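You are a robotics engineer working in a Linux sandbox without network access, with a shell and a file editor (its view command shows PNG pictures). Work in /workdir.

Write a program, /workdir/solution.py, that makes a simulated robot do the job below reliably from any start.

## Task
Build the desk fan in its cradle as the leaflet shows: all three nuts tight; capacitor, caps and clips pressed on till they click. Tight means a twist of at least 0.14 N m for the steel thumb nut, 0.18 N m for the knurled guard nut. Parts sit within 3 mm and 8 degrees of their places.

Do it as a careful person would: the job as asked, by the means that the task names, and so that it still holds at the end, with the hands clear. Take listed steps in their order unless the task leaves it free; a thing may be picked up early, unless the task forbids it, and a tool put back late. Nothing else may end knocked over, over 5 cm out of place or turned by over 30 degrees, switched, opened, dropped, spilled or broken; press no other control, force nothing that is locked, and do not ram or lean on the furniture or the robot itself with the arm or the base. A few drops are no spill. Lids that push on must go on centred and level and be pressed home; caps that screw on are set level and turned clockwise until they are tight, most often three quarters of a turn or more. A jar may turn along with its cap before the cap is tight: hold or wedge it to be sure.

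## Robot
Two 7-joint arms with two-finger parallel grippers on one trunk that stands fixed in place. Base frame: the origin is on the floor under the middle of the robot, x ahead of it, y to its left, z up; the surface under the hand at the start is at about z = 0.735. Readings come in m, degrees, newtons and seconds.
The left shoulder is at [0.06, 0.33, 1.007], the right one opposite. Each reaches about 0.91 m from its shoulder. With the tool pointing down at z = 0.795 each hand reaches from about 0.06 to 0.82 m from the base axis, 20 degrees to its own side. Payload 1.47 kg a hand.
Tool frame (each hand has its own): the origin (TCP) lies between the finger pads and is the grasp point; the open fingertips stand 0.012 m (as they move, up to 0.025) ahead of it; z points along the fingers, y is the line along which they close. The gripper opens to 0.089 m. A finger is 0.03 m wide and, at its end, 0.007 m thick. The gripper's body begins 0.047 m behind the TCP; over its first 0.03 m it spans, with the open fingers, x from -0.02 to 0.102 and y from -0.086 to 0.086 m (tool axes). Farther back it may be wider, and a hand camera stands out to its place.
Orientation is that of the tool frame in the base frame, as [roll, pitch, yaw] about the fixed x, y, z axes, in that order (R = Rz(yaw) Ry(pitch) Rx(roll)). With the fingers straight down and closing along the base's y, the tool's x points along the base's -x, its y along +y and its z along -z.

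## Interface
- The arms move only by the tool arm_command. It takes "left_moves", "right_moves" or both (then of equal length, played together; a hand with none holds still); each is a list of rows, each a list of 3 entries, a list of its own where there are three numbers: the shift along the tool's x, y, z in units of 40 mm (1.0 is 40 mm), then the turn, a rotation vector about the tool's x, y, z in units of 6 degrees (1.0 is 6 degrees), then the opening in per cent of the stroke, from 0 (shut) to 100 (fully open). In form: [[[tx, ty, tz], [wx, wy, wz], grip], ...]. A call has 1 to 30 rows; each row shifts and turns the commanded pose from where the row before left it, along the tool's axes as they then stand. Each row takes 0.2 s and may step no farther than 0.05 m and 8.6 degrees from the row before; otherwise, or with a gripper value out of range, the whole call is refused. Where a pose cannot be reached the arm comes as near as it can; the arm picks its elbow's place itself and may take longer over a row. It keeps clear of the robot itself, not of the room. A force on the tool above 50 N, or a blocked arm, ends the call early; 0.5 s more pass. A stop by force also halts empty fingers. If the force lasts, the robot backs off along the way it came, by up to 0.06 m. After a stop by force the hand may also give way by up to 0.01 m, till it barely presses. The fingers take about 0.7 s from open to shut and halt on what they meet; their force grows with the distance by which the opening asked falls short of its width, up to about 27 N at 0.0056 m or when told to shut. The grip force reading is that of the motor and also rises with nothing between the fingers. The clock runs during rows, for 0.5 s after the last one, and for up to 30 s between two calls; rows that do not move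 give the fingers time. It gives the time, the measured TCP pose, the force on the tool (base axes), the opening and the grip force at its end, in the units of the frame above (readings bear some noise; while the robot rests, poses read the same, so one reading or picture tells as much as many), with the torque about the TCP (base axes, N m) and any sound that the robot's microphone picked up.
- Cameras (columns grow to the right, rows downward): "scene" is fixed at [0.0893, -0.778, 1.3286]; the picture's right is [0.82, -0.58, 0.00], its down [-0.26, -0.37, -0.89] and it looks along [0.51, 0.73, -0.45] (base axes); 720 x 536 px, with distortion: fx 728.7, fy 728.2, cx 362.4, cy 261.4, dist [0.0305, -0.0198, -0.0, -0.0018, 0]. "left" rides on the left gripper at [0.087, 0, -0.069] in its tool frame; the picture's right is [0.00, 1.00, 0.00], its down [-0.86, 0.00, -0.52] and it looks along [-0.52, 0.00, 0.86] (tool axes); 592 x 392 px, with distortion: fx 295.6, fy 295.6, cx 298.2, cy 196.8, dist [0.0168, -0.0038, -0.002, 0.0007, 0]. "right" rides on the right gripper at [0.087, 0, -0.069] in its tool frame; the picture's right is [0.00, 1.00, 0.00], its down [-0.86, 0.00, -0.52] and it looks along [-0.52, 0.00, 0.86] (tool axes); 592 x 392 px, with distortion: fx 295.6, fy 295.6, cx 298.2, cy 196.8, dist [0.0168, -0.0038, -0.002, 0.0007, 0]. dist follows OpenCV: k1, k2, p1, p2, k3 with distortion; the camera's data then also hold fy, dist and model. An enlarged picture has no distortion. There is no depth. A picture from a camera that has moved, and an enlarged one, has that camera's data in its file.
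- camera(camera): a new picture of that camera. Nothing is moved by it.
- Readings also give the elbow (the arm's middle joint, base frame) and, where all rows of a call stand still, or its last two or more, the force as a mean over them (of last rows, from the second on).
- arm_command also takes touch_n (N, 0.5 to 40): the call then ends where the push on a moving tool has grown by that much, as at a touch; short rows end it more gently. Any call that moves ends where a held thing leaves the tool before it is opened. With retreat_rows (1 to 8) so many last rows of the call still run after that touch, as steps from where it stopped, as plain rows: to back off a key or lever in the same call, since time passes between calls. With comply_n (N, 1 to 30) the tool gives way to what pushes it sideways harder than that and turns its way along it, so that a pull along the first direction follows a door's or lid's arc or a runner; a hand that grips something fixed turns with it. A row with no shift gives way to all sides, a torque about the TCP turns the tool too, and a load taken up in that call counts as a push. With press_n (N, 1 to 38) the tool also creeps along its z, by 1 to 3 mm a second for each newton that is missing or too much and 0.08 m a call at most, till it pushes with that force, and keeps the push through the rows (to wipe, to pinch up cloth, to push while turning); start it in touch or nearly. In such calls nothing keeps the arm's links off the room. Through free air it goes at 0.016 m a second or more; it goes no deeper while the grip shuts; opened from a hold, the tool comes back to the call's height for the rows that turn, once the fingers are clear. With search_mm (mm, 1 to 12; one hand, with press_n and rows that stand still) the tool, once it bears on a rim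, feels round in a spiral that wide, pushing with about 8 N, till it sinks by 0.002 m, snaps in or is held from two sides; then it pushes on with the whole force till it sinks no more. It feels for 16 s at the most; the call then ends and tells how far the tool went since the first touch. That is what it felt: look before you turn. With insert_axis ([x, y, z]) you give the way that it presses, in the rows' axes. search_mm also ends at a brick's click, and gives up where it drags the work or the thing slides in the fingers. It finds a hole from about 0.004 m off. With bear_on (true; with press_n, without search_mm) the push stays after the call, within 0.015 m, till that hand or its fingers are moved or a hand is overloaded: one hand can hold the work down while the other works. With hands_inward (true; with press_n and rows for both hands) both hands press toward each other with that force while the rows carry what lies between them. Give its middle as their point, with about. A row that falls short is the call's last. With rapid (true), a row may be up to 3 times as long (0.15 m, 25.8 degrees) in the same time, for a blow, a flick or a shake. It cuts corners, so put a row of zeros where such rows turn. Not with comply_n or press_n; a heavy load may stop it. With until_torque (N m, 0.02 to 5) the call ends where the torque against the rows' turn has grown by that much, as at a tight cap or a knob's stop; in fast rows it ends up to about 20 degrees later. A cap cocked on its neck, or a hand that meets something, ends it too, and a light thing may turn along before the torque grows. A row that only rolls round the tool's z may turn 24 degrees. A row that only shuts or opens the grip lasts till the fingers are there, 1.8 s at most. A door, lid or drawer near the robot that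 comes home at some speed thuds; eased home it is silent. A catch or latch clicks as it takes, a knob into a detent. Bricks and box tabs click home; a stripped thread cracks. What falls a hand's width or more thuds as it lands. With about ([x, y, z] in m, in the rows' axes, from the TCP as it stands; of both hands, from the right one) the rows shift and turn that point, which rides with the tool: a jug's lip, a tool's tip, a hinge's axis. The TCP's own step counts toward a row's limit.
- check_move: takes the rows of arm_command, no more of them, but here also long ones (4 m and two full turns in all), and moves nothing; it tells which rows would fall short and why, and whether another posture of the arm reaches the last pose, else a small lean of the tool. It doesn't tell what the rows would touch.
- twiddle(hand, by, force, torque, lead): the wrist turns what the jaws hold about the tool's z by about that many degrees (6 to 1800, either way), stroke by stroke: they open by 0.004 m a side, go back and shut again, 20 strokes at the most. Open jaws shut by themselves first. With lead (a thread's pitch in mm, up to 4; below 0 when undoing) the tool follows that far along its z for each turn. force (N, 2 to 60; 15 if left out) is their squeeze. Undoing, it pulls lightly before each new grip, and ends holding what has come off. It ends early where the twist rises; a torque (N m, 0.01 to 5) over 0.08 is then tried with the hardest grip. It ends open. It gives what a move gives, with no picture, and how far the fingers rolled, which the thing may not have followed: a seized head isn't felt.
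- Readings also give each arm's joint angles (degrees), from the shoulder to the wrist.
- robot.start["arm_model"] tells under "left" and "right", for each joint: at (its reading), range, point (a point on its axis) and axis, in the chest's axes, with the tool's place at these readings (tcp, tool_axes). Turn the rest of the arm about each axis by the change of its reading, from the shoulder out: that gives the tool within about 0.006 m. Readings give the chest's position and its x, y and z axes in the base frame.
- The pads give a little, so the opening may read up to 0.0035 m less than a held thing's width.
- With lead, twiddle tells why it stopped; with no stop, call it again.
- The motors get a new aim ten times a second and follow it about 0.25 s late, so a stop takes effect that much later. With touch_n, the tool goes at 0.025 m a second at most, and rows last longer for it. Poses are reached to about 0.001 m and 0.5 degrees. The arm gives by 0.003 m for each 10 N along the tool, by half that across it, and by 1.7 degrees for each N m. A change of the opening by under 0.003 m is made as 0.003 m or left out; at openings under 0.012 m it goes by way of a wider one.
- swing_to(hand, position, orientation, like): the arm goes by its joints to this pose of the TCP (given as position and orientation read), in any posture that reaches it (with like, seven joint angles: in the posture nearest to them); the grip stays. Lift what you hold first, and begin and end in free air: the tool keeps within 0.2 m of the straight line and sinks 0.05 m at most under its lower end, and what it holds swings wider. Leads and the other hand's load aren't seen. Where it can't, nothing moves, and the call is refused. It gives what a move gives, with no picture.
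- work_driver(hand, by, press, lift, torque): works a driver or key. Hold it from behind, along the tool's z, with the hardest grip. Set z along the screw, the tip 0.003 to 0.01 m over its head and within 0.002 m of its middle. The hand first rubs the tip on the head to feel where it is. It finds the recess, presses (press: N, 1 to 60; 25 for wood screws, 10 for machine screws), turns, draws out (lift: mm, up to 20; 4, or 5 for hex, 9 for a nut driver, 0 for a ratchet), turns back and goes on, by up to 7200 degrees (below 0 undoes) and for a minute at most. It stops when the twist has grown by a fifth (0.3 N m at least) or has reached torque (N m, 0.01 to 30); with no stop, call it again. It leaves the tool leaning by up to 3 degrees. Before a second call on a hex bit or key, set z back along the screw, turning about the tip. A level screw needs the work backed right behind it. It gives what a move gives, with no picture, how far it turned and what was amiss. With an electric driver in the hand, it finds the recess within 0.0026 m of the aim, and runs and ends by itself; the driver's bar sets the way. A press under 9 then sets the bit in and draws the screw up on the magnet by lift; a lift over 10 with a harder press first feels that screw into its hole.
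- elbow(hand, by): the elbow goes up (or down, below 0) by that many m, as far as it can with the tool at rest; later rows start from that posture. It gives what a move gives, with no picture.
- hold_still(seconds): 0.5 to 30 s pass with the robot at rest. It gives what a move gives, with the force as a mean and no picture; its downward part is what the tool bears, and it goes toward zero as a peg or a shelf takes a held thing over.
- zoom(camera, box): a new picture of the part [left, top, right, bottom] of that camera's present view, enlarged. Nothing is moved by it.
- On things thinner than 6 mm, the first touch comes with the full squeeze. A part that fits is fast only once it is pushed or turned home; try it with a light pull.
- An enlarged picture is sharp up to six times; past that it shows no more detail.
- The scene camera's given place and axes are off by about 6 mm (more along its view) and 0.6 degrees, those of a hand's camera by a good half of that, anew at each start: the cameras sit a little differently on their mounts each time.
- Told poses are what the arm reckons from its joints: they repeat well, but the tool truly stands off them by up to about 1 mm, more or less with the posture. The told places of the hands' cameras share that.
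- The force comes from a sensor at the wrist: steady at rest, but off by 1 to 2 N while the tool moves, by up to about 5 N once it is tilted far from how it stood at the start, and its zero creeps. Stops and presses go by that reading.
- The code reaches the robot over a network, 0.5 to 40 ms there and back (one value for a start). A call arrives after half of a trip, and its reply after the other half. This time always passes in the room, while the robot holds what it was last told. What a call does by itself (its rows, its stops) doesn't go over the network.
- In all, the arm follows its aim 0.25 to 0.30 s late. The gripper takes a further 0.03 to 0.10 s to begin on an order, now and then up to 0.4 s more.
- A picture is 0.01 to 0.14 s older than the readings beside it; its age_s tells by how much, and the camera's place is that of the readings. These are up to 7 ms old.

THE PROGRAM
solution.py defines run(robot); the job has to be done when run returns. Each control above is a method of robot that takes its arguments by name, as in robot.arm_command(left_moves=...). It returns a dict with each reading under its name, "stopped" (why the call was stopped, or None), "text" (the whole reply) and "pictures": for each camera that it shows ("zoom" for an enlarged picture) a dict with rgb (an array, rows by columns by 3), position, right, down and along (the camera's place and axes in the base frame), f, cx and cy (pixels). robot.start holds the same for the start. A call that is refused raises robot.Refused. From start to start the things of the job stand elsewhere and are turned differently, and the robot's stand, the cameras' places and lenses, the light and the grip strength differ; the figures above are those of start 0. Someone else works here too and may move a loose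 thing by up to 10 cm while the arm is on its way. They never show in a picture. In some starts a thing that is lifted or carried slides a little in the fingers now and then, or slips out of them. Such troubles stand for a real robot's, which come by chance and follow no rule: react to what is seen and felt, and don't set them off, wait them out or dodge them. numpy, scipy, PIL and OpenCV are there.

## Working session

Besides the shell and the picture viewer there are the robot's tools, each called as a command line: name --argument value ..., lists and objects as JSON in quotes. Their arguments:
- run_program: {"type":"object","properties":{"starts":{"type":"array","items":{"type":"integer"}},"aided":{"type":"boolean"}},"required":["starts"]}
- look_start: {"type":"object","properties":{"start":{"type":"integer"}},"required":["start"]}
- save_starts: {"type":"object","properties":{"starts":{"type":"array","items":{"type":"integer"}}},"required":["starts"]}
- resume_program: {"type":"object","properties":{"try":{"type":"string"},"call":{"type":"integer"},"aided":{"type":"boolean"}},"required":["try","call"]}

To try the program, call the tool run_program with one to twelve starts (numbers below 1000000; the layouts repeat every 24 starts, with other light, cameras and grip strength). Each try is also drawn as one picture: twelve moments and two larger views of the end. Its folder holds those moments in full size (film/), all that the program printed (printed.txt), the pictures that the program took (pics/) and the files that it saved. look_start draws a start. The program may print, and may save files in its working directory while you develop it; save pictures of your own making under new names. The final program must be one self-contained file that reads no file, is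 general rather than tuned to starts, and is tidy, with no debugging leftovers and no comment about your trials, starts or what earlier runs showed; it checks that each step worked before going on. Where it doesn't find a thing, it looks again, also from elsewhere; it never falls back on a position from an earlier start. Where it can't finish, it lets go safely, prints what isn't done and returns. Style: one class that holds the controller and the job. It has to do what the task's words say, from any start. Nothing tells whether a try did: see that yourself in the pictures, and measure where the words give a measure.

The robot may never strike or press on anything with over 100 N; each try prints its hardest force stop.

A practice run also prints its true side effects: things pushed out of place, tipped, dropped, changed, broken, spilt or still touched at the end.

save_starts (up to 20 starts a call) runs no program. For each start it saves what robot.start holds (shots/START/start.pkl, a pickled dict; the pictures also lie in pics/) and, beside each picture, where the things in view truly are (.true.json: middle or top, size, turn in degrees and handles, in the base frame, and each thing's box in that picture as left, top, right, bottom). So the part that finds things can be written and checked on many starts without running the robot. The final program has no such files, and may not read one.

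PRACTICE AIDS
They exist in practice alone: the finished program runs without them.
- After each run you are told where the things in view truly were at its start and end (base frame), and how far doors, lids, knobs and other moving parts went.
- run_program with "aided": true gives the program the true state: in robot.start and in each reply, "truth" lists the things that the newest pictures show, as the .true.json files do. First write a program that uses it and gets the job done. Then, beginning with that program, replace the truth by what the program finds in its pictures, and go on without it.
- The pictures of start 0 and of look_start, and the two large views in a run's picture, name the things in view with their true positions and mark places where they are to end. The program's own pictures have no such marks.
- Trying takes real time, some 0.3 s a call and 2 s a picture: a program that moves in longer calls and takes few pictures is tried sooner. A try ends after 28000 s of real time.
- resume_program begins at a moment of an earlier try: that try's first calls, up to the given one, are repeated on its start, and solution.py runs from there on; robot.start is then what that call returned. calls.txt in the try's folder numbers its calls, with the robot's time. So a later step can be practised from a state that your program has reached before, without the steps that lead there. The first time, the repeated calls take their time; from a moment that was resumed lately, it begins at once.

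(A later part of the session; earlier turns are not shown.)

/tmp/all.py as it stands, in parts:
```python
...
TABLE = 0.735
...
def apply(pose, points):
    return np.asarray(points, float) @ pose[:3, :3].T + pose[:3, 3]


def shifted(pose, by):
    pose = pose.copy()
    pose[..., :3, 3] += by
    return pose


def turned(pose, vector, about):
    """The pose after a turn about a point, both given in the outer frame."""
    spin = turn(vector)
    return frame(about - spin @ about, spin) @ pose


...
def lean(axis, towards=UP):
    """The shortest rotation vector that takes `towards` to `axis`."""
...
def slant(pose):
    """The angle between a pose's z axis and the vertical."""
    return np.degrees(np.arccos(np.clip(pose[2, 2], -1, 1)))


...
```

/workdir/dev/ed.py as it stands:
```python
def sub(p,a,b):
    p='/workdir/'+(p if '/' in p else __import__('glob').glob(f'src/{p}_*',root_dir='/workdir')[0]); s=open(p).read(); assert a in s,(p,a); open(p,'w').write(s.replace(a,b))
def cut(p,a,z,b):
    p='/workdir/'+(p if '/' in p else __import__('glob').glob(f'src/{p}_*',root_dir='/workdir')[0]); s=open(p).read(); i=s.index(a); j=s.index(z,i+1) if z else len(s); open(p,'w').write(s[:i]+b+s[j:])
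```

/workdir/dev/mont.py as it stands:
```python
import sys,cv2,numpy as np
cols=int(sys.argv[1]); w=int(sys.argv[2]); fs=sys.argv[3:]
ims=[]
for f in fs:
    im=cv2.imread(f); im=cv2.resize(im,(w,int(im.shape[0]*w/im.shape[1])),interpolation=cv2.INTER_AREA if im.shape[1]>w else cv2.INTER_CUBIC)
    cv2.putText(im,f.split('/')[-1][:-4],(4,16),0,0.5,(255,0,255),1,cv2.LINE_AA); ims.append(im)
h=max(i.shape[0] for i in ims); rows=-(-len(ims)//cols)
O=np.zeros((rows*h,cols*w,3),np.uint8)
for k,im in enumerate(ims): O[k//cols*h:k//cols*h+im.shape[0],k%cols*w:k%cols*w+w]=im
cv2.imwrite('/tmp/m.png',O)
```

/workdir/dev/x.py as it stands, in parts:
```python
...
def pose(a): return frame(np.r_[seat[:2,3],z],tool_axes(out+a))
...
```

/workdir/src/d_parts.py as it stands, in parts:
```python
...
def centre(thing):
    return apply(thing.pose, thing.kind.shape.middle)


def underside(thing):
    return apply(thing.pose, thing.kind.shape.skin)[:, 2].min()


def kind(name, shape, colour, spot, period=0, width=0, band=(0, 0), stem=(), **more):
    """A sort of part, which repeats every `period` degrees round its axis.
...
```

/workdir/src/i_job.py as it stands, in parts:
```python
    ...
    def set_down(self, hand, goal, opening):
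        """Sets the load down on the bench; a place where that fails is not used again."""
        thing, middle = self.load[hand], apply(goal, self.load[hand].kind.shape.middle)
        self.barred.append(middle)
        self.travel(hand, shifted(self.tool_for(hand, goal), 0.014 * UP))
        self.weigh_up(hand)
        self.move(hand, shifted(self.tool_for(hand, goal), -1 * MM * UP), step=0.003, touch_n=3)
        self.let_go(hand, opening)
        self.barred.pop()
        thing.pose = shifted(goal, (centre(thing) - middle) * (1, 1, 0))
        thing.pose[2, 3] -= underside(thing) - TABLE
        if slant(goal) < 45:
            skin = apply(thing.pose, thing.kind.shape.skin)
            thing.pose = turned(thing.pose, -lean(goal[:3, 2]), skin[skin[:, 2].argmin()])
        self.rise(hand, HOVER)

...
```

```bash
cd /workdir; cat > /tmp/e.py <<'E'
exec(open('/workdir/dev/ed.py').read())
sub('i','''        thing.pose = shifted(goal, (centre(thing) - middle) * (1, 1, 0))
        thing.pose[2, 3] -= underside(thing) - TABLE
        if slant(goal) < 45:
            skin = apply(thing.pose, thing.kind.shape.skin)
            thing.pose = turned(thing.pose, -lean(goal[:3, 2]), skin[skin[:, 2].argmin()])
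''','''        settled = turned(goal, -lean(goal[:3, 2]), middle) if slant(goal) < 45 else goal
        thing.pose = shifted(settled, (centre(thing) - middle) * (1, 1, 0))
        thing.pose[2, 3] -= underside(thing) - TABLE
''')
E
python3 /tmp/e.py; grep "calibrate" runs/033_start*/log.txt | cut -c1-200; grep -v "^    #" runs/033_start72/log.txt | cut -c1-170 | sed -n 1,110p
```

```text
runs/033_start72/log.txt:  fit1 calibrate cradle sup 0.46 col 1.00 d [-5.6  0.5 -0. ] [ 0.  -0.   0.2] at [0.5 5.6 1. ] slant 0.00
runs/033_start72/log.txt:  fit2 calibrate cradle sup 0.46 col 1.00 d [-0. -0. -0.] [ 0. -0.  0.] at [0.5 5.6 1. ] slant 0.00
runs/033_start72/log.txt:  calibrate 31s left [641.9  46.  735. ] 90.38 [-2.2  6.4 -1.2] [0.05, 0.29, 0.01]
runs/033_start72/log.txt:  fit3 calibrate cradle sup 0.65 col 1.00 d [-6.7 -2.1 -0. ] [ 0.   0.  -0.5] at [-2.1  6.7  1. ] slant 0.00
runs/033_start72/log.txt:  fit4 calibrate cradle sup 0.65 col 1.00 d [-0. -0. -0.] [ 0.  0. -0.] at [-2.1  6.7  1. ] slant 0.00
runs/033_start72/log.txt:  calibrate 21s right [640.7  43.4 735. ] 89.65 [-2.7  0.2 -6.7] [-0.04, 0.23, -0.02]
runs/033_start74/log.txt:  fit1 calibrate cradle sup 0.49 col 1.00 d [ 4.2 -1.5 -0. ] [0.  0.  0.3] at [-1.5 -4.2  2.3] slant 0.00
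runs/033_start74/log.txt:  fit2 calibrate cradle sup 0.49 col 1.00 d [-0.  0. -0.] [0.  0.  0.1] at [-1.4 -4.2  2.3] slant 0.00
runs/033_start74/log.txt:  calibrate 35s left [640.6  43.2 735. ] 90.38 [ 2.1 -3.4 -5.9] [-0.22, 0.05, -0.29]
runs/033_start74/log.txt:  fit3 calibrate cradle sup 0.60 col 1.00 d [ 3.4 -2.5 -0. ] [0. 0. 0.] at [-2.5 -3.4  2.3] slant 0.00
runs/033_start74/log.txt:  fit4 calibrate cradle sup 0.60 col 1.00 d [-0. -0. -0.] [0. 0. 0.] at [-2.5 -3.3  2.3] slant 0.00
runs/033_start74/log.txt:  calibrate 18s right [639.8  42.2 735. ] 90.00 [-6.4 -0.4 -0.3] [-0.2, 0.02, 0.0]
runs/033_start75/log.txt:  fit1 calibrate cradle sup 0.51 col 1.00 d [-1.1 -1.6 -0. ] [-0.   0.   0.5] at [-1.6  1.1  1.5] slant 0.00
runs/033_start75/log.txt:  fit2 calibrate cradle sup 0.51 col 1.00 d [-0. -0. -0.] [-0.  0.  0.] at [-1.6  1.1  1.5] slant 0.00
runs/033_start75/log.txt:  calibrate 30s left [640.1  94.8 735. ] 90.33 [ 2.9  1.  -7.9] [-0.17, -0.38, -0.27]
runs/033_start75/log.txt:  fit3 calibrate cradle sup 0.67 col 1.00 d [ 0.1 -2.8 -0. ] [ 0.  0. -0.] at [-2.8 -0.1  1.5] slant 0.00
runs/033_start75/log.txt:  fit4 calibrate cradle sup 0.67 col 1.00 d [ 0. -0. -0.] [ 0.  0. -0.] at [-2.8 -0.1  1.5] slant 0.00
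runs/033_start75/log.txt:  calibrate 20s right [641.3  93.6 735. ] 89.72 [ 2.2 -1.8 -3.6] [-0.19, 0.22, -0.0]
runs/033_start76/log.txt:  fit1 calibrate cradle sup 0.59 col 1.00 d [-0.5 -0.6 -0. ] [0.  0.  0.2] at [-0.6  0.5  1.8] slant 0.00
runs/033_start76/log.txt:  fit2 calibrate cradle sup 0.59 col 1.00 d [ 0. -0. -0.] [0.  0.  0.1] at [-0.6  0.5  1.8] slant 0.00
runs/033_start76/log.txt:  calibrate 35s left [589.8  44.4 735. ] 90.16 [-0.5  0.6 -3.1] [-0.14, 0.18, -0.19]
runs/033_start76/log.txt:  fit3 calibrate cradle sup 0.59 col 1.00 d [-0.1 -1.6 -0. ] [0.  0.  0.3] at [-1.6  0.1  1.8] slant 0.00
runs/033_start76/log.txt:  fit4 calibrate cradle sup 0.59 col 1.00 d [-0.  0. -0.] [ 0.   0.  -0.1] at [-1.6  0.1  1.8] slant 0.00
runs/033_start76/log.txt:  calibrate 29s right [590.1  43.4 735. ] 90.12 [-2.6 -3.7 -0.2] [-0.17, 0.29, 0.53]
runs/033_start77/log.txt:  fit1 calibrate cradle sup 0.48 col 1.00 d [ 0.6 -2.4 -0. ] [ 0.  -0.   0.3] at [-2.4 -0.6 -2.1] slant 0.00
runs/033_start77/log.txt:  fit2 calibrate cradle sup 0.48 col 1.00 d [ 0.  0. -0.] [ 0.  -0.   0.1] at [-2.4 -0.6 -2.1] slant 0.00
runs/033_start77/log.txt:  calibrate 33s left [589.4 -57.6 735. ] 90.53 [ 0.4 -0.1 -8.3] [0.08, 0.17, -0.2]
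runs/033_start77/log.txt:  fit3 calibrate cradle sup 0.56 col 1.00 d [ 0.6 -1.4 -0. ] [0.  0.  0.1] at [-1.4 -0.6 -2.1] slant 0.00
runs/033_start77/log.txt:  fit4 calibrate cradle sup 0.56 col 1.00 d [ 0.  0. -0.] [0. 0. 0.] at [-1.4 -0.6 -2.1] slant 0.00
runs/033_start77/log.txt:  calibrate 46s right [589.5 -56.6 735. ] 90.27 [-3.2 -2.5  4.6] [-0.23, 0.37, -0.04]
runs/033_start79/log.txt:  fit1 calibrate cradle sup 0.67 col 1.00 d [ 2.5 -0.3 -0. ] [ 0.  0. -0.] at [-0.3 -2.5 -1.4] slant 0.00
runs/033_start79/log.txt:  fit2 calibrate cradle sup 0.67 col 1.00 d [-0. -0. -0.] [ 0.  0. -0.] at [-0.3 -2.5 -1.4] slant 0.00
runs/033_start79/log.txt:  calibrate 16s left [ 640.5 -107.1  735. ] 90.29 [-1.5  1.1 -0.8] [0.19, -0.29, -0.0]
runs/033_start79/log.txt:  fit3 calibrate cradle sup 0.55 col 1.00 d [ 1.9 -0.8 -0. ] [ 0.  -0.  -0.3] at [-0.8 -1.9 -1.4] slant 0.00
runs/033_start79/log.txt:  fit4 calibrate cradle sup 0.55 col 1.00 d [ 0. -0. -0.] [ 0. -0. -0.] at [-0.8 -1.9 -1.4] slant 0.00
runs/033_start79/log.txt:  calibrate 36s right [ 640.  -107.6  735. ] 89.93 [ 1.1 -1.  10.4] [0.19, 0.15, 0.21]
runs/033_start80/log.txt:  fit1 calibrate cradle sup 0.64 col 1.00 d [ 3.8 -2.6 -0. ] [0.  0.  0.1] at [-2.6 -3.8 -1.4] slant 0.00
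runs/033_start80/log.txt:  fit2 calibrate cradle sup 0.64 col 1.00 d [-0. -0. -0.] [0. 0. 0.] at [-2.6 -3.8 -1.4] slant 0.00
runs/033_start80/log.txt:  calibrate 18s left [689.4  42.4 735. ] 90.18 [ 3.7  0.9 -1.2] [0.05, 0.3, 0.0]
runs/033_start80/log.txt:  fit3 calibrate cradle sup 0.63 col 1.00 d [ 3.6 -2.1  0. ] [0. 0. 0.] at [-2.1 -3.6 -1.4] slant 0.00
runs/033_start80/log.txt:  fit4 calibrate cradle sup 0.63 col 1.00 d [ 0. -0.  0.] [ 0.  0. -0.] at [-2.1 -3.6 -1.4] slant 0.00
runs/033_start80/log.txt:  calibrate 19s right [689.2  42.9 735. ] 90.12 [-1.3 -3.4  3.2] [0.08, 0.33, 0.0]
runs/033_start81/log.txt:  fit1 calibrate cradle sup 0.58 col 1.00 d [-0.2 -2.  -0. ] [ 0.   0.  -0.2] at [-2.   0.2  2. ] slant 0.00
runs/033_start81/log.txt:  fit2 calibrate cradle sup 0.58 col 1.00 d [-0. -0. -0.] [ 0.  0. -0.] at [-2.   0.2  2. ] slant 0.00
runs/033_start81/log.txt:  calibrate 37s left [590.8  42.8 735. ] 90.11 [-1.2  0.4 -7.2] [-0.09, -0.01, 0.05]
runs/033_start81/log.txt:  fit3 calibrate cradle sup 0.58 col 1.00 d [-1.5 -2.8 -0. ] [-0.   0.  -0.5] at [-2.8  1.6  2. ] slant 0.00
runs/033_start81/log.txt:  fit4 calibrate cradle sup 0.58 col 1.00 d [ 0. -0. -0.] [-0.   0.   0.1] at [-2.8  1.6  2. ] slant 0.00
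runs/033_start81/log.txt:  calibrate 29s right [589.5  42.  735. ] 89.95 [-1.7  5.8  3.5] [-0.07, 0.38, -0.26]
  fit1 calibrate cradle sup 0.46 col 1.00 d [-5.6  0.5 -0. ] [ 0.  -0.   0.2] at [0.5 5.6 1. ] slant 0.00
  fit2 calibrate cradle sup 0.46 col 1.00 d [-0. -0. -0.] [ 0. -0.  0.] at [0.5 5.6 1. ] slant 0.00
  calibrate 31s left [641.9  46.  735. ] 90.38 [-2.2  6.4 -1.2] [0.05, 0.29, 0.01]
  fit3 calibrate cradle sup 0.65 col 1.00 d [-6.7 -2.1 -0. ] [ 0.   0.  -0.5] at [-2.1  6.7  1. ] slant 0.00
  fit4 calibrate cradle sup 0.65 col 1.00 d [-0. -0. -0.] [ 0.  0. -0.] at [-2.1  6.7  1. ] slant 0.00
  calibrate 21s right [640.7  43.4 735. ] 89.65 [-2.7  0.2 -6.7] [-0.04, 0.23, -0.02]
  take_stock 230s rear guard 0.59 [761. 300.] 0; front guard 0.62 [ 751. -229.] 0; propeller 0.57 [586. 346.] 0; stator 0.33 [ 412. -156.] 0; end bell 0.54 [644. -91.] 0;
== checkpoint 0 call 66
STEP 0 bronze bush clock 147.90 real 330
  plan_relay 1s thumb nut (array([410., -20.]), 0)
 take thumb nut [785.7   5.3 741. ] ('right', 5.6, -24, 4, 2.0, 'open', 30, 'az', 30, 45)
  fit5 take thumb nut sup 0.58 col 1.00 d [-0.7 -0.4  0.1] [-0.  0. -0.] at [ -40.8 -143.5    0.1] slant 0.00
  fit6 take thumb nut sup 0.56 col 1.00 d [-0.2 -0.1  0.1] [-0.  0. -0.] at [ -40.9 -143.3    0.2] slant 0.00
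  fit7 weigh_up thumb nut sup 0.48 col 0.53 d [ 0.  -0.1 -0.1] [ 0.1 -0.4  0.1] at [ -40.8 -142.8   20.2] slant 0.39
  fit8 weigh_up thumb nut sup 0.52 col 1.00 d [ 0.1  0.  -0. ] [ 0.  -0.3  0. ] at [-64.3 231.2  14.2] slant 0.23
  fit9 relay thumb nut sup 0.57 col 1.00 d [0.5 0.1 0.1] [ 0.  0. -0.] at [-63.6 231.1   0.1] slant 0.00
  plan_relay 29s capacitor (array([390.,  93.]), 90)
 take capacitor [711.3   5.  743. ] ('right', 11.7, -102, 0, 13.000000000000002, 'open', 44, 'az', 26, 90)
  fit10 take capacitor sup 0.48 col 1.00 d [-1.6 -0.3 -0.1] [-0.   0.   0.3] at [-34.7 -79.8   7.9] slant 90.00
  fit11 take capacitor sup 0.43 col 1.00 d [-0.5  0.5 -0.1] [-0.   0.  -0.1] at [-34.2 -79.3   7.8] slant 90.00
  fit12 weigh_up capacitor sup 0.45 col 1.00 d [-0.4  0.7 -0.2] [-0.1 -0.4 -0. ] at [-34.5 -79.8  27.5] slant 89.70
  fit13 weigh_up capacitor sup 0.55 col 1.00 d [-0.4  0.2 -0.1] [-0.2  0.7  0.3] at [ 49.1 250.7  22.3] slant 90.71
  fit14 relay capacitor sup 0.59 col 1.00 d [ 0.3  0.4 -0.2] [ 0.  -0.  -0.4] at [ 49.3 250.1   7.8] slant 90.00
  plan_relay 6s capacitor (array([410., 100.]), 0)
 take capacitor [390.8  79.4 742.8] ('left', 7.6, -48, -4, 1.5, 'open', 44, 'az', -90, 0)
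  fit15 take capacitor sup 0.09 col 0.00 d [-3.8  0.6  0. ] [-0. -0. -2.] at [ 49.9 253.5   7.8] slant 90.00
PRINT Setback: the capacitor is not where it was.
  hunt1 capacitor 5 45s 0.54 [ 90. 196.   8.] s90; 0.13 [-98. 183.  25.] s73
  hunt2 capacitor 5 14s 0.45 [ 90. 196.   9.] s90
  RETRIEVE capacitor (array([ 90., 196.,   9.]), 90, 0.45) TRUE {}
  plan_relay 2s capacitor (array([410., 100.]), 0)
 take capacitor [444.6 133.3 743.9] ('left', 7.2, -48, -4, 1.5, 'open', 44, 'az', -70, 0)
  fit16 take capacitor sup 0.56 col 1.00 d [ 0.3 -0.  -0.6] [-0.  -0.   0.2] at [102.1 200.2   8.4] slant 90.00
  fit17 take capacitor sup 0.56 col 1.00 d [-1.2  1.6  0.2] [0.  0.  0.2] at [103.7 201.3   8.5] slant 90.00
  fit18 weigh_up capacitor sup 0.32 col 1.00 d [-0.3 -0.2 -0.2] [-0.   3.   0.1] at [103.3 199.3  27.4] slant 87.04
  SLID capacitor True 0.67 [-2.5  0.5  5.6 -0.   6.2 -0. ] 2s
  fit19 weigh_up capacitor sup 0.62 col 1.00 d [0.  0.2 0.1] [ 0.   0.3 -0.1] at [ 55.9 227.1  15.1] slant 0.33
  fit20 relay capacitor sup 0.20 col 0.00 d [ 3. -0. -0.] [ 0.   0.  -0.1] at [ 56.1 228.3  -0. ] slant 0.00
PRINT Setback: the capacitor did not stay as it was set down.
  hunt3 capacitor 5 24s 0.54 [ 56. 248.   8.] s90; 0.21 [ 42. 389.  34.] s70
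  hunt4 capacitor 5 12s 0.46 [ 56. 248.   9.] s90
  RETRIEVE capacitor (array([ 56., 248.,   9.]), 90, 0.46) TRUE {}
  plan_relay 2s capacitor (array([410., 100.]), 0)
 take capacitor [392.6  99.3 743.7] ('left', 7.5, 36, 8, 1.5, 'open', 44, 'az', 0, 0)
  fit21 take capacitor sup 0.57 col 1.00 d [-0.8  0.3 -0.2] [ 0.  -0.   0.3] at [ 56.4 236.2   8.5] slant 90.00
  fit22 take capacitor sup 0.56 col 1.00 d [-0.  -0.1 -0.2] [ 0.  -0.  -0.1] at [ 56.3 236.2   8.3] slant 90.00
  fit23 weigh_up capacitor sup 0.19 col 1.00 d [-0.9  0.  -1.1] [-0.  -2.5  0. ] at [ 56.4 234.5  28.7] slant 87.59
  SLID capacitor True 0.62 [-4.  -0.7 -0.6  0.2  5.2  0.6] 2s
  fit24 weigh_up capacitor sup 0.55 col 1.00 d [0.  0.1 0.4] [ 0.1  0.9 -0.2] at [ 56.5 228.4  11.5] slant 1.23
  fit25 relay capacitor sup 0.62 col 1.00 d [ 1.7  0.5 -0.6] [0.  0.  2.4] at [ 57.4 229.   -0.6] slant 0.00
 take bronze bush [346.2 212.9 741. ] ('left', 4.6, 0, 0, 7.3, 'open', 24, 'az', -15, -30)
  fit26 take bronze bush sup 0.58 col 1.00 d [-0.9  0.5 -0.1] [-0. -0.  0.] at [170.6 294.9  -0.1] slant 0.00
  fit27 take bronze bush sup 0.60 col 1.00 d [-0.3  0.2 -0.1] [-0. -0.  0.] at [170.8 295.2  -0.2] slant 0.00
  fit28 weigh_up bronze bush sup 0.27 col 0.94 d [-1.2 -0.3 -1.1] [-0.  -0.2  0.1] at [170.4 292.8  20.5] slant 0.13
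  SLID bronze bush True 0.56 [-5.3 -1.3  1.2  0.5  0.6  2. ] 1s
  fit29 weigh_up bronze bush sup 0.58 col 1.00 d [ 0.  -0.1 -0.1] [-0.1  0.1  0. ] at [ 0.8 -5.2 42.1] slant 0.45
  fit30 sight cradle sup 0.47 col 1.00 d [-0.4  0.  -0.5] [ 0.  -0.   0.1] at [ 0.   0.4 -0.5] slant 0.00
  fit31 weigh_up bronze bush sup 0.58 col 1.00 d [-0.7  0.  -0.8] [-0.1 -0.7 -0. ] at [-0.3 -2.4 41.9] slant 0.76
  fit32 sight cradle sup 0.46 col 1.00 d [-0.3 -0.  -0.1] [ 0.  -0.   0.1] at [-0.   0.3 -0.1] slant 0.00
  fit33 weigh_up bronze bush sup 0.56 col 1.00 d [-0.5  0.  -0.6] [-0.1 -0.8 -0. ] at [-0.5 -2.6 42.3] slant 0.70
  fit34 sight cradle sup 0.46 col 1.00 d [-0.4  0.  -0.3] [ 0. -0.  0.] at [ 0.   0.4 -0.3] slant 0.00
PRINT Setback: the bronze bush would not go home.
  fit35 weigh_up bronze bush sup 0.59 col 1.00 d [-0.2  0.  -0.5] [-0.1 -0.6 -0. ] at [136.7 186.9  14.5] slant 0.63
  hunt5 bronze bush 5 7s 0.44 [134. 182.   6.] s0; 0.21 [ 0. -0. 27.] s2; 0.21 [67. 62. 22.] s90
  hunt6 bronze bush 5 3s 0.62 [134. 182.   7.] s0
  RETRIEVE bronze bush (array([134., 182.,   7.]), 0, 0.62) TRUE {}
 take bronze bush [458.2 177.9 741.8] ('left', 4.6, 0, 0, 7.3, 'open', 24, 'az', -15, -30)
  fit36 take bronze bush sup 0.58 col 1.00 d [-0.5  0.1 -0.1] [-0. -0.  0.] at [134.5 182.7   0.7] slant 0.00
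  fit37 take bronze bush sup 0.61 col 1.00 d [-0.4  0.  -0.2] [-0. -0.  0.] at [134.5 183.1   0.5] slant 0.00
  fit38 weigh_up bronze bush sup 0.46 col 1.00 d [-2.1 -0.7 -1.6] [ 0.  -0.4  0. ] at [134.9 181.6  21.4] slant 0.38
  fit39 weigh_up bronze bush sup 0.52 col 1.00 d [-0.3 -0.  -0. ] [-0.   0.5 -0. ] at [-1.6 -3.2 42.2] slant 0.31
  fit40 sight cradle sup 0.47 col 0.75 d [-0.4  0.  -0.1] [ 0.  -0.   0.1] at [ 0.   0.4 -0.1] slant 0.00
  insert 33s height 21.24
  fit41 fit_part bronze bush sup 0.65 col 1.00 d [-0.1  0.1  0.3] [-0.5 -0.9  0. ] at [ 0.1  0.1 21.8] slant 1.00
== checkpoint 1 call 269
STEP 1 oil wick ring clock 662.90 real 1127
 take oil wick ring [543.3 -20.1 739.1] ('left', 4.3, 0, 0, 1.5, 'open', 44, 'az', 30, -75)
  fit42 take oil wick ring sup 0.57 col 1.00 d [-1.1 -0.4 -0. ] [-0.  0. -0.] at [-64.6  99.6   0. ] slant 0.00
  fit43 take oil wick ring sup 0.49 col 1.00 d [-0.2 -0.3 -0. ] [-0.  0. -0.] at [-64.9  99.8  -0. ] slant 0.00
  fit44 weigh_up oil wick ring sup 0.19 col 0.41 d [ 0.9 -0.   0.7] [-0.2 -0.8 -0. ] at [-64.1  95.5  19.4] slant 0.68
  SLID oil wick ring True 0.46 [-4.6 -0.7  0.6 -0.3 -2.5  1.1] 1s
  fit45 weigh_up oil wick ring sup 0.49 col 0.68 d [-0. -0.  0.] [-0.   0.1 -0. ] at [-1.9 -1.3 47.8] slant 0.14
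  fit46 sight cradle sup 0.46 col 1.00 d [-0.1 -0.2 -0.2] [-0. -0.  0.] at [-0.2  0.1 -0.2] slant 0.00
  insert 32s height 23.88
  fit47 fit_part oil wick ring sup 0.37 col 1.00 d [-0.8 -0.6  1. ] [ 1.5  0.4 -0. ] at [-0.5  0.8 22.5] slant 1.55
== checkpoint 2 call 288
STEP 2 stator clock 697.90 real 1173
 take stator [ 411.7 -155.9  753.1] ('left', 1.8, 0, 0, 11.0, 'open', 66, 'az', -6, 45)
  fit48 take stator sup 0.43 col 1.00 d [-1.1  0.8  0.6] [ 0. -0.  0.] at [-198.4  232.     0.6] slant 0.00
  fit49 take stator sup 0.44 col 1.00 d [0.2 0.  0.4] [-0.  -0.   0.1] at [-198.3  231.8    1. ] slant 0.00
  fit50 weigh_up stator sup 0.16 col 0.87 d [-1.8  0.1 -0.3] [ 0.6 -1.4 -1.9] at [-197.9  230.9   20.8] slant 1.44
  SLID stator True 0.45 [-3.8 -0.1 -0.3 -0.2 -0.2 -0. ] 4s
  fit51 weigh_up stator sup 0.43 col 1.00 d [ 0.1  0.  -0. ] [ 0. -0. -0.] at [ 1.2 -3.1 94.4] slant 0.12
  fit52 sight cradle sup 0.46 col 0.82 d [-0.2 -0.2 -0.3] [ 0. -0.  0.] at [-0.2  0.2 -0.3] slant 0.00
  insert 36s height 32.29
  fit53 fit_part stator sup 0.47 col 1.00 d [-0.2  0.2  0.7] [-0.1 -0.2  0.1] at [ 0.2  0.2 33. ] slant 0.21
== checkpoint 3 call 309
STEP 3 rotor clock 733.00 real 1224
 take rotor [703.6  98.6 795. ] ('left', 1.1, 0, 0, 66.0, 'open', 18, 'az', -15, -30)
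  fit54 take rotor sup 0.43 col 0.79 d [-1.4 -0.7  0.2] [-0. -0.  0.] at [ 52.8 -61.2   0.2] slant 0.00
  fit55 take rotor sup 0.42 col 1.00 d [-0.1  0.2 -0.2] [0. 0. 0.] at [ 53.  -61.2  -0.1] slant 0.00
  fit56 weigh_up rotor sup 0.30 col 1.00 d [-0.9 -0.6 -0.4] [ 0.  -3.6  0. ] at [ 54.7 -59.6  20. ] slant 3.64
  SLID rotor True 0.37 [-2.7 -0.5 -1.3 -0.3  0.9  1.2] 7s
  fit57 weigh_up rotor sup 0.40 col 1.00 d [ 0.1 -0.1  0.1] [0.2 0.3 0. ] at [-0.4 -3.  82.9] slant 0.49
  fit58 sight cradle sup 0.45 col 0.25 d [-0.1 -0.2 -0.1] [ 0. -0.  0.] at [-0.2  0.1 -0.1] slant 0.00
  insert 78s height 21.03
  fit59 fit_part rotor sup 0.54 col 1.00 d [0.3 0.5 0.5] [-0.3 -0.5  0. ] at [ 0.5 -0.3 22. ] slant 0.56
== checkpoint 4 call 331
STEP 4 thrust collar clock 785.60 real 1322
 take thrust collar [763.9  55.1 740. ] ('left', 4.2, -12, 0, 1.5, 'open', 28, 'az', -15, -30)
```

```bash
cd /workdir; awk '/take bronze bush \[346/{f=1} f{print} /checkpoint 2 call/{exit}' runs/033_start72/log.txt | cut -c1-210 | grep -v "arm_c l [0-9][0-9] \|swing" | head -90; python3 dev/mont.py 3 500 runs/033_start72/f0{27,28,29,43,44,45}.jpg
```

```text
 take bronze bush [346.2 212.9 741. ] ('left', 4.6, 0, 0, 7.3, 'open', 24, 'az', -15, -30)
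  fit26 take bronze bush sup 0.58 col 1.00 d [-0.9  0.5 -0.1] [-0. -0.  0.] at [170.6 294.9  -0.1] slant 0.00
    #188 arm_c l 4 {'touch_n': 10} t 479.30 [346.5 213.9 786.5] F [-0.4, 0.2, -0.1] T 0.00 az -15 j3 -1 w 24.10 0.00  
    #189 arm_c l 4 {'touch_n': 6} t 480.70 [347.7 214.3 767.3] F [-0.3, -0.2, 0.1] T 0.01 az -15 j3 -1 w 24.10 0.10  
  fit27 take bronze bush sup 0.60 col 1.00 d [-0.3  0.2 -0.1] [-0. -0.  0.] at [170.8 295.2  -0.2] slant 0.00
    #191 arm_c l 1  t 481.70 [347.8 214.3 767.4] F [-0.2, -0.1, 0.2] T 0.01 az -15 j3 -1 w 13.70 27.60  
    #192 arm_c l 4  t 483.10 [348.  213.9 787.8] F [-0.2, -0.1, -0.3] T -0.01 az -15 j3 -1 w 13.70 27.80  
  fit28 weigh_up bronze bush sup 0.27 col 0.94 d [-1.2 -0.3 -1.1] [-0.  -0.2  0.1] at [170.4 292.8  20.5] slant 0.13
  SLID bronze bush True 0.56 [-5.3 -1.3  1.2  0.5  0.6  2. ] 1s
    #195 arm_c l 2 {'touch_n': 10} t 489.70 [650.5  43.7 811.4] F [-0.4, -0.3, 0.0] T -0.01 az -27 j3 3 w 13.70 27.80  
  fit29 weigh_up bronze bush sup 0.58 col 1.00 d [ 0.  -0.1 -0.1] [-0.1  0.1  0. ] at [ 0.8 -5.2 42.1] slant 0.45
  fit30 sight cradle sup 0.47 col 1.00 d [-0.4  0.  -0.5] [ 0.  -0.   0.1] at [ 0.   0.4 -0.5] slant 0.00
    #198 arm_c l 1  t 490.70 [649.3  43.2 807.9] F [-0.4, -0.1, -0.2] T 0.00 az -27 j3 3 w 13.70 28.10  
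    #199 arm_c l 4 {'touch_n': 5} t 492.10 [649.9  44.2 801.5] F [-0.4, -0.2, 0.0] T 0.00 az -27 j3 3 w 13.70 27.70  
    #200 arm_c l 4 {'touch_n': 6} t 493.50 [648.5  40.7 795.5] F [-0.5, -0.1, 0.7] T 0.00 az -27 j3 3 w 13.70 27.60 stopped in row 4 (left hand): TOUCH 
    #201 arm_c l 2 {'press_n': 8, 'search_mm': 3} t 510.70 [651.8  41.9 793.8] F [-1.8, 2.2, 8.1] T -0.02 az -28 j3 3 w 13.70 28.10  {'the left tool went since the first touch': [0.0033, 0.0013, -0.0016]}
    #202 arm_c l 4  t 512.00 [650.   40.6 804.8] F [-0.4, -0.5, -0.4] T -0.01 az -27 j3 3 w 13.70 27.90  
    #203 arm_c l 2  t 513.20 [647.   40.2 825.6] F [-0.5, -0.3, -0.3] T -0.01 az -27 j3 3 w 13.70 27.80  
    #204 arm_c l 2 {'touch_n': 10} t 514.60 [646.6  40.1 804.1] F [-0.4, -0.3, 0.1] T -0.01 az -27 j3 3 w 13.70 27.70  
    #205 arm_c l 2  t 515.50 [646.9  40.1 865.3] F [-0.4, -0.2, -0.6] T -0.03 az -27 j3 3 w 13.70 28.00  
    #207 arm_c l 5 {'touch_n': 10} t 519.40 [648.8  42.  810.1] F [-0.6, -0.3, -0.2] T -0.01 az -27 j3 1 w 13.70 27.70  
  fit31 weigh_up bronze bush sup 0.58 col 1.00 d [-0.7  0.  -0.8] [-0.1 -0.7 -0. ] at [-0.3 -2.4 41.9] slant 0.76
  fit32 sight cradle sup 0.46 col 1.00 d [-0.3 -0.  -0.1] [ 0.  -0.   0.1] at [-0.   0.3 -0.1] slant 0.00
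    #210 arm_c l 1  t 520.30 [648.7  41.7 806.5] F [-0.6, -0.3, -0.3] T -0.01 az -27 j3 1 w 13.70 28.10  
    #211 arm_c l 4 {'touch_n': 5} t 521.70 [648.8  41.5 800. ] F [-0.3, -0.4, -0.1] T 0.00 az -27 j3 1 w 13.70 27.70  
    #212 arm_c l 4 {'touch_n': 6} t 522.90 [649.2  41.3 793.8] F [-0.6, -0.2, -0.1] T 0.00 az -27 j3 1 w 13.70 27.90 stopped in row 4 (left hand): TOUCH 
    #213 arm_c l 2 {'press_n': 8, 'search_mm': 3} t 540.10 [650.6  36.9 792.6] F [2.2, 0.6, 5.9] T -0.03 az -28 j3 1 w 13.70 27.70  {'the left tool went since the first touch': [0.0004, -0.004, -0.0012]}
    #214 arm_c l 4  t 541.50 [646.9  36.8 803.5] F [-0.3, -0.4, -0.6] T 0.00 az -27 j3 1 w 13.70 27.70  
    #215 arm_c l 3  t 542.60 [649.4  41.3 860.8] F [-0.7, -0.4, -0.4] T -0.01 az -27 j3 2 w 13.70 28.20  
    #216 arm_c l 4 {'touch_n': 10} t 545.30 [649.2  41.6 809.9] F [-0.4, -0.2, 0.1] T 0.00 az -27 j3 2 w 13.70 27.90  
  fit33 weigh_up bronze bush sup 0.56 col 1.00 d [-0.5  0.  -0.6] [-0.1 -0.8 -0. ] at [-0.5 -2.6 42.3] slant 0.70
  fit34 sight cradle sup 0.46 col 1.00 d [-0.4  0.  -0.3] [ 0. -0.  0.] at [ 0.   0.4 -0.3] slant 0.00
    #219 arm_c l 1  t 546.40 [649.1  41.9 806.2] F [-0.7, 0.1, -0.7] T 0.00 az -27 j3 2 w 13.70 27.90  
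    #220 arm_c l 4 {'touch_n': 5} t 547.70 [649.2  41.6 799.4] F [-0.2, -0.3, 0.0] T 0.00 az -27 j3 2 w 13.70 27.20  
    #221 arm_c l 4 {'touch_n': 6} t 549.10 [649.8  41.4 792.9] F [-0.5, -0.4, 0.3] T 0.00 az -27 j3 2 w 13.70 28.20 stopped in row 4 (left hand): TOUCH 
    #222 arm_c l 2 {'press_n': 8, 'search_mm': 3} t 566.20 [650.7  37.2 791.7] F [2.1, 0.4, 6.9] T -0.01 az -28 j3 2 w 13.70 27.90  {'the left tool went since the first touch': [0.0005, -0.0038, -0.0008]}
    #223 arm_c l 4  t 567.60 [647.   36.5 802.6] F [-0.6, -0.2, -0.2] T -0.01 az -27 j3 2 w 13.70 27.90  
PRINT Setback: the bronze bush would not go home.
    #224 arm_c l 5  t 569.20 [647.4  36.6 853.1] F [-0.5, -0.1, 0.0] T -0.01 az -27 j3 2 w 13.70 28.10  
    #226 arm_c l 1 {'touch_n': 10} t 573.60 [458.9 177.6 781.4] F [-0.3, -0.4, -0.2] T 0.00 az -27 j3 2 w 13.70 27.80  
  fit35 weigh_up bronze bush sup 0.59 col 1.00 d [-0.2  0.  -0.5] [-0.1 -0.6 -0. ] at [136.7 186.9  14.5] slant 0.63
    #228 arm_c l 6 {'touch_n': 3} t 575.40 [459.4 177.5 765.8] F [-0.5, -0.3, -0.1] T 0.00 az -27 j3 2 w 13.70 28.30  
    #229 arm_c l 1  t 576.40 [459.4 177.5 765.8] F [-0.5, -0.4, -0.1] T 0.00 az -27 j3 2 w 24.10 0.00  
    #230 arm_c l 5  t 577.90 [459.2 177.5 820.3] F [-0.4, -0.3, -0.4] T -0.01 az -27 j3 2 w 24.10 0.00  
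  hunt5 bronze bush 5 7s 0.44 [134. 182.   6.] s0; 0.21 [ 0. -0. 27.] s2; 0.21 [67. 62. 22.] s90
    #241 arm_c l 3  t 609.80 [422.1 227.  877.9] F [-0.2, 0.1, 0.0] T -0.01 az 129 j3 -5 w 88.80 0.10  
  hunt6 bronze bush 5 3s 0.62 [134. 182.   7.] s0
  RETRIEVE bronze bush (array([134., 182.,   7.]), 0, 0.62) TRUE {}
 take bronze bush [458.2 177.9 741.8] ('left', 4.6, 0, 0, 7.3, 'open', 24, 'az', -15, -30)
  fit36 take bronze bush sup 0.58 col 1.00 d [-0.5  0.1 -0.1] [-0. -0.  0.] at [134.5 182.7   0.7] slant 0.00
    #253 arm_c l 4 {'touch_n': 10} t 637.20 [460.9 179.6 786. ] F [-0.3, 0.0, -0.1] T 0.00 az -15 j3 6 w 24.10 0.00  
    #254 arm_c l 4 {'touch_n': 6} t 638.60 [459.8 178.2 769. ] F [-0.1, 0.0, -0.3] T -0.01 az -15 j3 6 w 24.10 0.00  
  fit37 take bronze bush sup 0.61 col 1.00 d [-0.4  0.  -0.2] [-0. -0.  0.] at [134.5 183.1   0.5] slant 0.00
    #256 arm_c l 1  t 639.80 [459.8 178.2 769.1] F [-0.2, -0.1, 0.0] T -0.02 az -15 j3 6 w 14.10 28.00  
    #257 arm_c l 4  t 641.20 [459.9 178.  789.1] F [-0.2, 0.0, -0.4] T -0.02 az -15 j3 6 w 14.10 27.40  
  fit38 weigh_up bronze bush sup 0.46 col 1.00 d [-2.1 -0.7 -1.6] [ 0.  -0.4  0. ] at [134.9 181.6  21.4] slant 0.38
    #260 arm_c l 4 {'touch_n': 10} t 647.40 [645.7  42.5 809.6] F [-0.1, 0.0, -0.4] T 0.00 az -30 j3 6 w 14.10 27.40  
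  fit39 weigh_up bronze bush sup 0.52 col 1.00 d [-0.3 -0.  -0. ] [-0.   0.5 -0. ] at [-1.6 -3.2 42.2] slant 0.31
  fit40 sight cradle sup 0.47 col 0.75 d [-0.4  0.  -0.1] [ 0.  -0.   0.1] at [ 0.   0.4 -0.1] slant 0.00
    #263 arm_c l 1  t 648.40 [645.8  42.3 806.7] F [-0.3, 0.1, -0.2] T -0.01 az -30 j3 6 w 14.10 28.00  
    #264 arm_c l 4 {'touch_n': 5} t 649.80 [645.7  42.2 799.4] F [-0.2, -0.2, 0.0] T -0.02 az -30 j3 6 w 14.10 27.80  
    #265 arm_c l 4 {'touch_n': 6} t 651.10 [645.5  43.  797.1] F [0.1, -0.3, 0.2] T -0.01 az -30 j3 6 w 14.10 27.60 stopped in row 4 (left hand): TOUCH 
    #266 arm_c l 2 {'press_n': 8, 'search_mm': 3} t 660.40 [642.7  44.4 788.8] F [0.0, -0.8, 0.4] T -0.01 az -30 j3 6 w 13.70 28.00 stopped in row 2 (left hand): SANK {'the left tool went since the first touch'
  insert 33s height 21.24
    #267 arm_c l 1  t 661.30 [642.7  44.4 788.7] F [0.0, -0.3, -0.4] T 0.00 az -30 j3 6 w 24.10 0.00  
    #268 arm_c l 5  t 662.90 [642.3  44.7 838.4] F [0.0, -0.1, -0.1] T -0.02 az -30 j3 6 w 24.10 0.10  
  fit41 fit_part bronze bush sup 0.65 col 1.00 d [-0.1  0.1  0.3] [-0.5 -0.9  0. ] at [ 0.1  0.1 21.8] slant 1.00
== checkpoint 1 call 269
STEP 1 oil wick ring clock 662.90 real 1127
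 take oil wick ring [543.3 -20.1 739.1] ('left', 4.3, 0, 0, 1.5, 'open', 44, 'az', 30, -75)
  fit42 take oil wick ring sup 0.57 col 1.00 d [-1.1 -0.4 -0. ] [-0.  0. -0.] at [-64.6  99.6   0. ] slant 0.00
    #272 arm_c l 4 {'touch_n': 10} t 669.40 [544.4 -19.9 779. ] F [0.1, -0.1, -0.1] T 0.00 az 30 j3 -3 w 44.00 0.00  
    #273 arm_c l 4 {'touch_n': 6} t 670.80 [544.1 -20.2 761.6] F [0.1, -0.2, -0.2] T 0.00 az 30 j3 -3 w 44.00 0.10  
  fit43 take oil wick ring sup 0.49 col 1.00 d [-0.2 -0.3 -0. ] [-0.  0. -0.] at [-64.9  99.8  -0. ] slant 0.00
    #275 arm_c l 1  t 672.40 [543.8 -20.2 761.4] F [0.0, -0.1, 0.0] T -0.01 az 30 j3 -3 w 33.70 27.70  
    #276 arm_c l 4  t 673.70 [543.7 -20.6 781.9] F [0.0, 0.0, -0.2] T -0.01 az 30 j3 -3 w 33.70 27.40  
  fit44 weigh_up oil wick ring sup 0.19 col 0.41 d [ 0.9 -0.   0.7] [-0.2 -0.8 -0. ] at [-64.1  95.5  19.4] slant 0.68
  SLID oil wick ring True 0.46 [-4.6 -0.7  0.6 -0.3 -2.5  1.1] 1s
    #279 arm_c l 1 {'touch_n': 10} t 680.10 [643.1  41.  810.2] F [0.2, -0.2, -0.1] T -0.02 az -73 j3 15 w 33.70 27.50  
  fit45 weigh_up oil wick ring sup 0.49 col 0.68 d [-0. -0.  0.] [-0.   0.1 -0. ] at [-1.9 -1.3 47.8] slant 0.14
  fit46 sight cradle sup 0.46 col 1.00 d [-0.1 -0.2 -0.2] [-0. -0.  0.] at [-0.2  0.1 -0.2] slant 0.00
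    #282 arm_c l 1  t 681.00 [643.4  40.8 807.7] F [-0.2, 0.1, -0.2] T -0.01 az -73 j3 15 w 33.70 27.50  
    #283 arm_c l 4 {'touch_n': 5} t 682.40 [643.6  40.8 799.9] F [0.0, -0.1, 0.2] T -0.01 az -73 j3 15 w 33.70 27.40  
    #284 arm_c l 6 {'touch_n': 6} t 684.20 [644.   40.4 789.4] F [0.1, -0.2, 0.8] T -0.01 az -73 j3 15 w 33.70 27.30 stopped in row 6 (left hand): TOUCH 
    #285 arm_c l 2 {'press_n': 8, 'search_mm': 3} t 695.30 [641.   40.3 786.1] F [0.5, 0.2, 0.2] T -0.02 az -73 j3 14 w 33.70 26.70 stopped in row 2 (left hand): SANK {'the left tool went since the first touch'
  insert 32s height 23.88
    #286 arm_c l 1  t 696.30 [641.   40.3 786. ] F [0.0, 0.0, -0.2] T -0.02 az -73 j3 14 w 44.40 0.00  
    #287 arm_c l 5  t 697.90 [640.2  39.5 836.4] F [-0.1, -0.3, -0.3] T -0.02 az -73 j3 15 w 44.40 0.10  
  fit47 fit_part oil wick ring sup 0.37 col 1.00 d [-0.8 -0.6  1. ] [ 1.5  0.4 -0. ] at [-0.5  0.8 22.5] slant 1.55
== checkpoint 2 call 288
```

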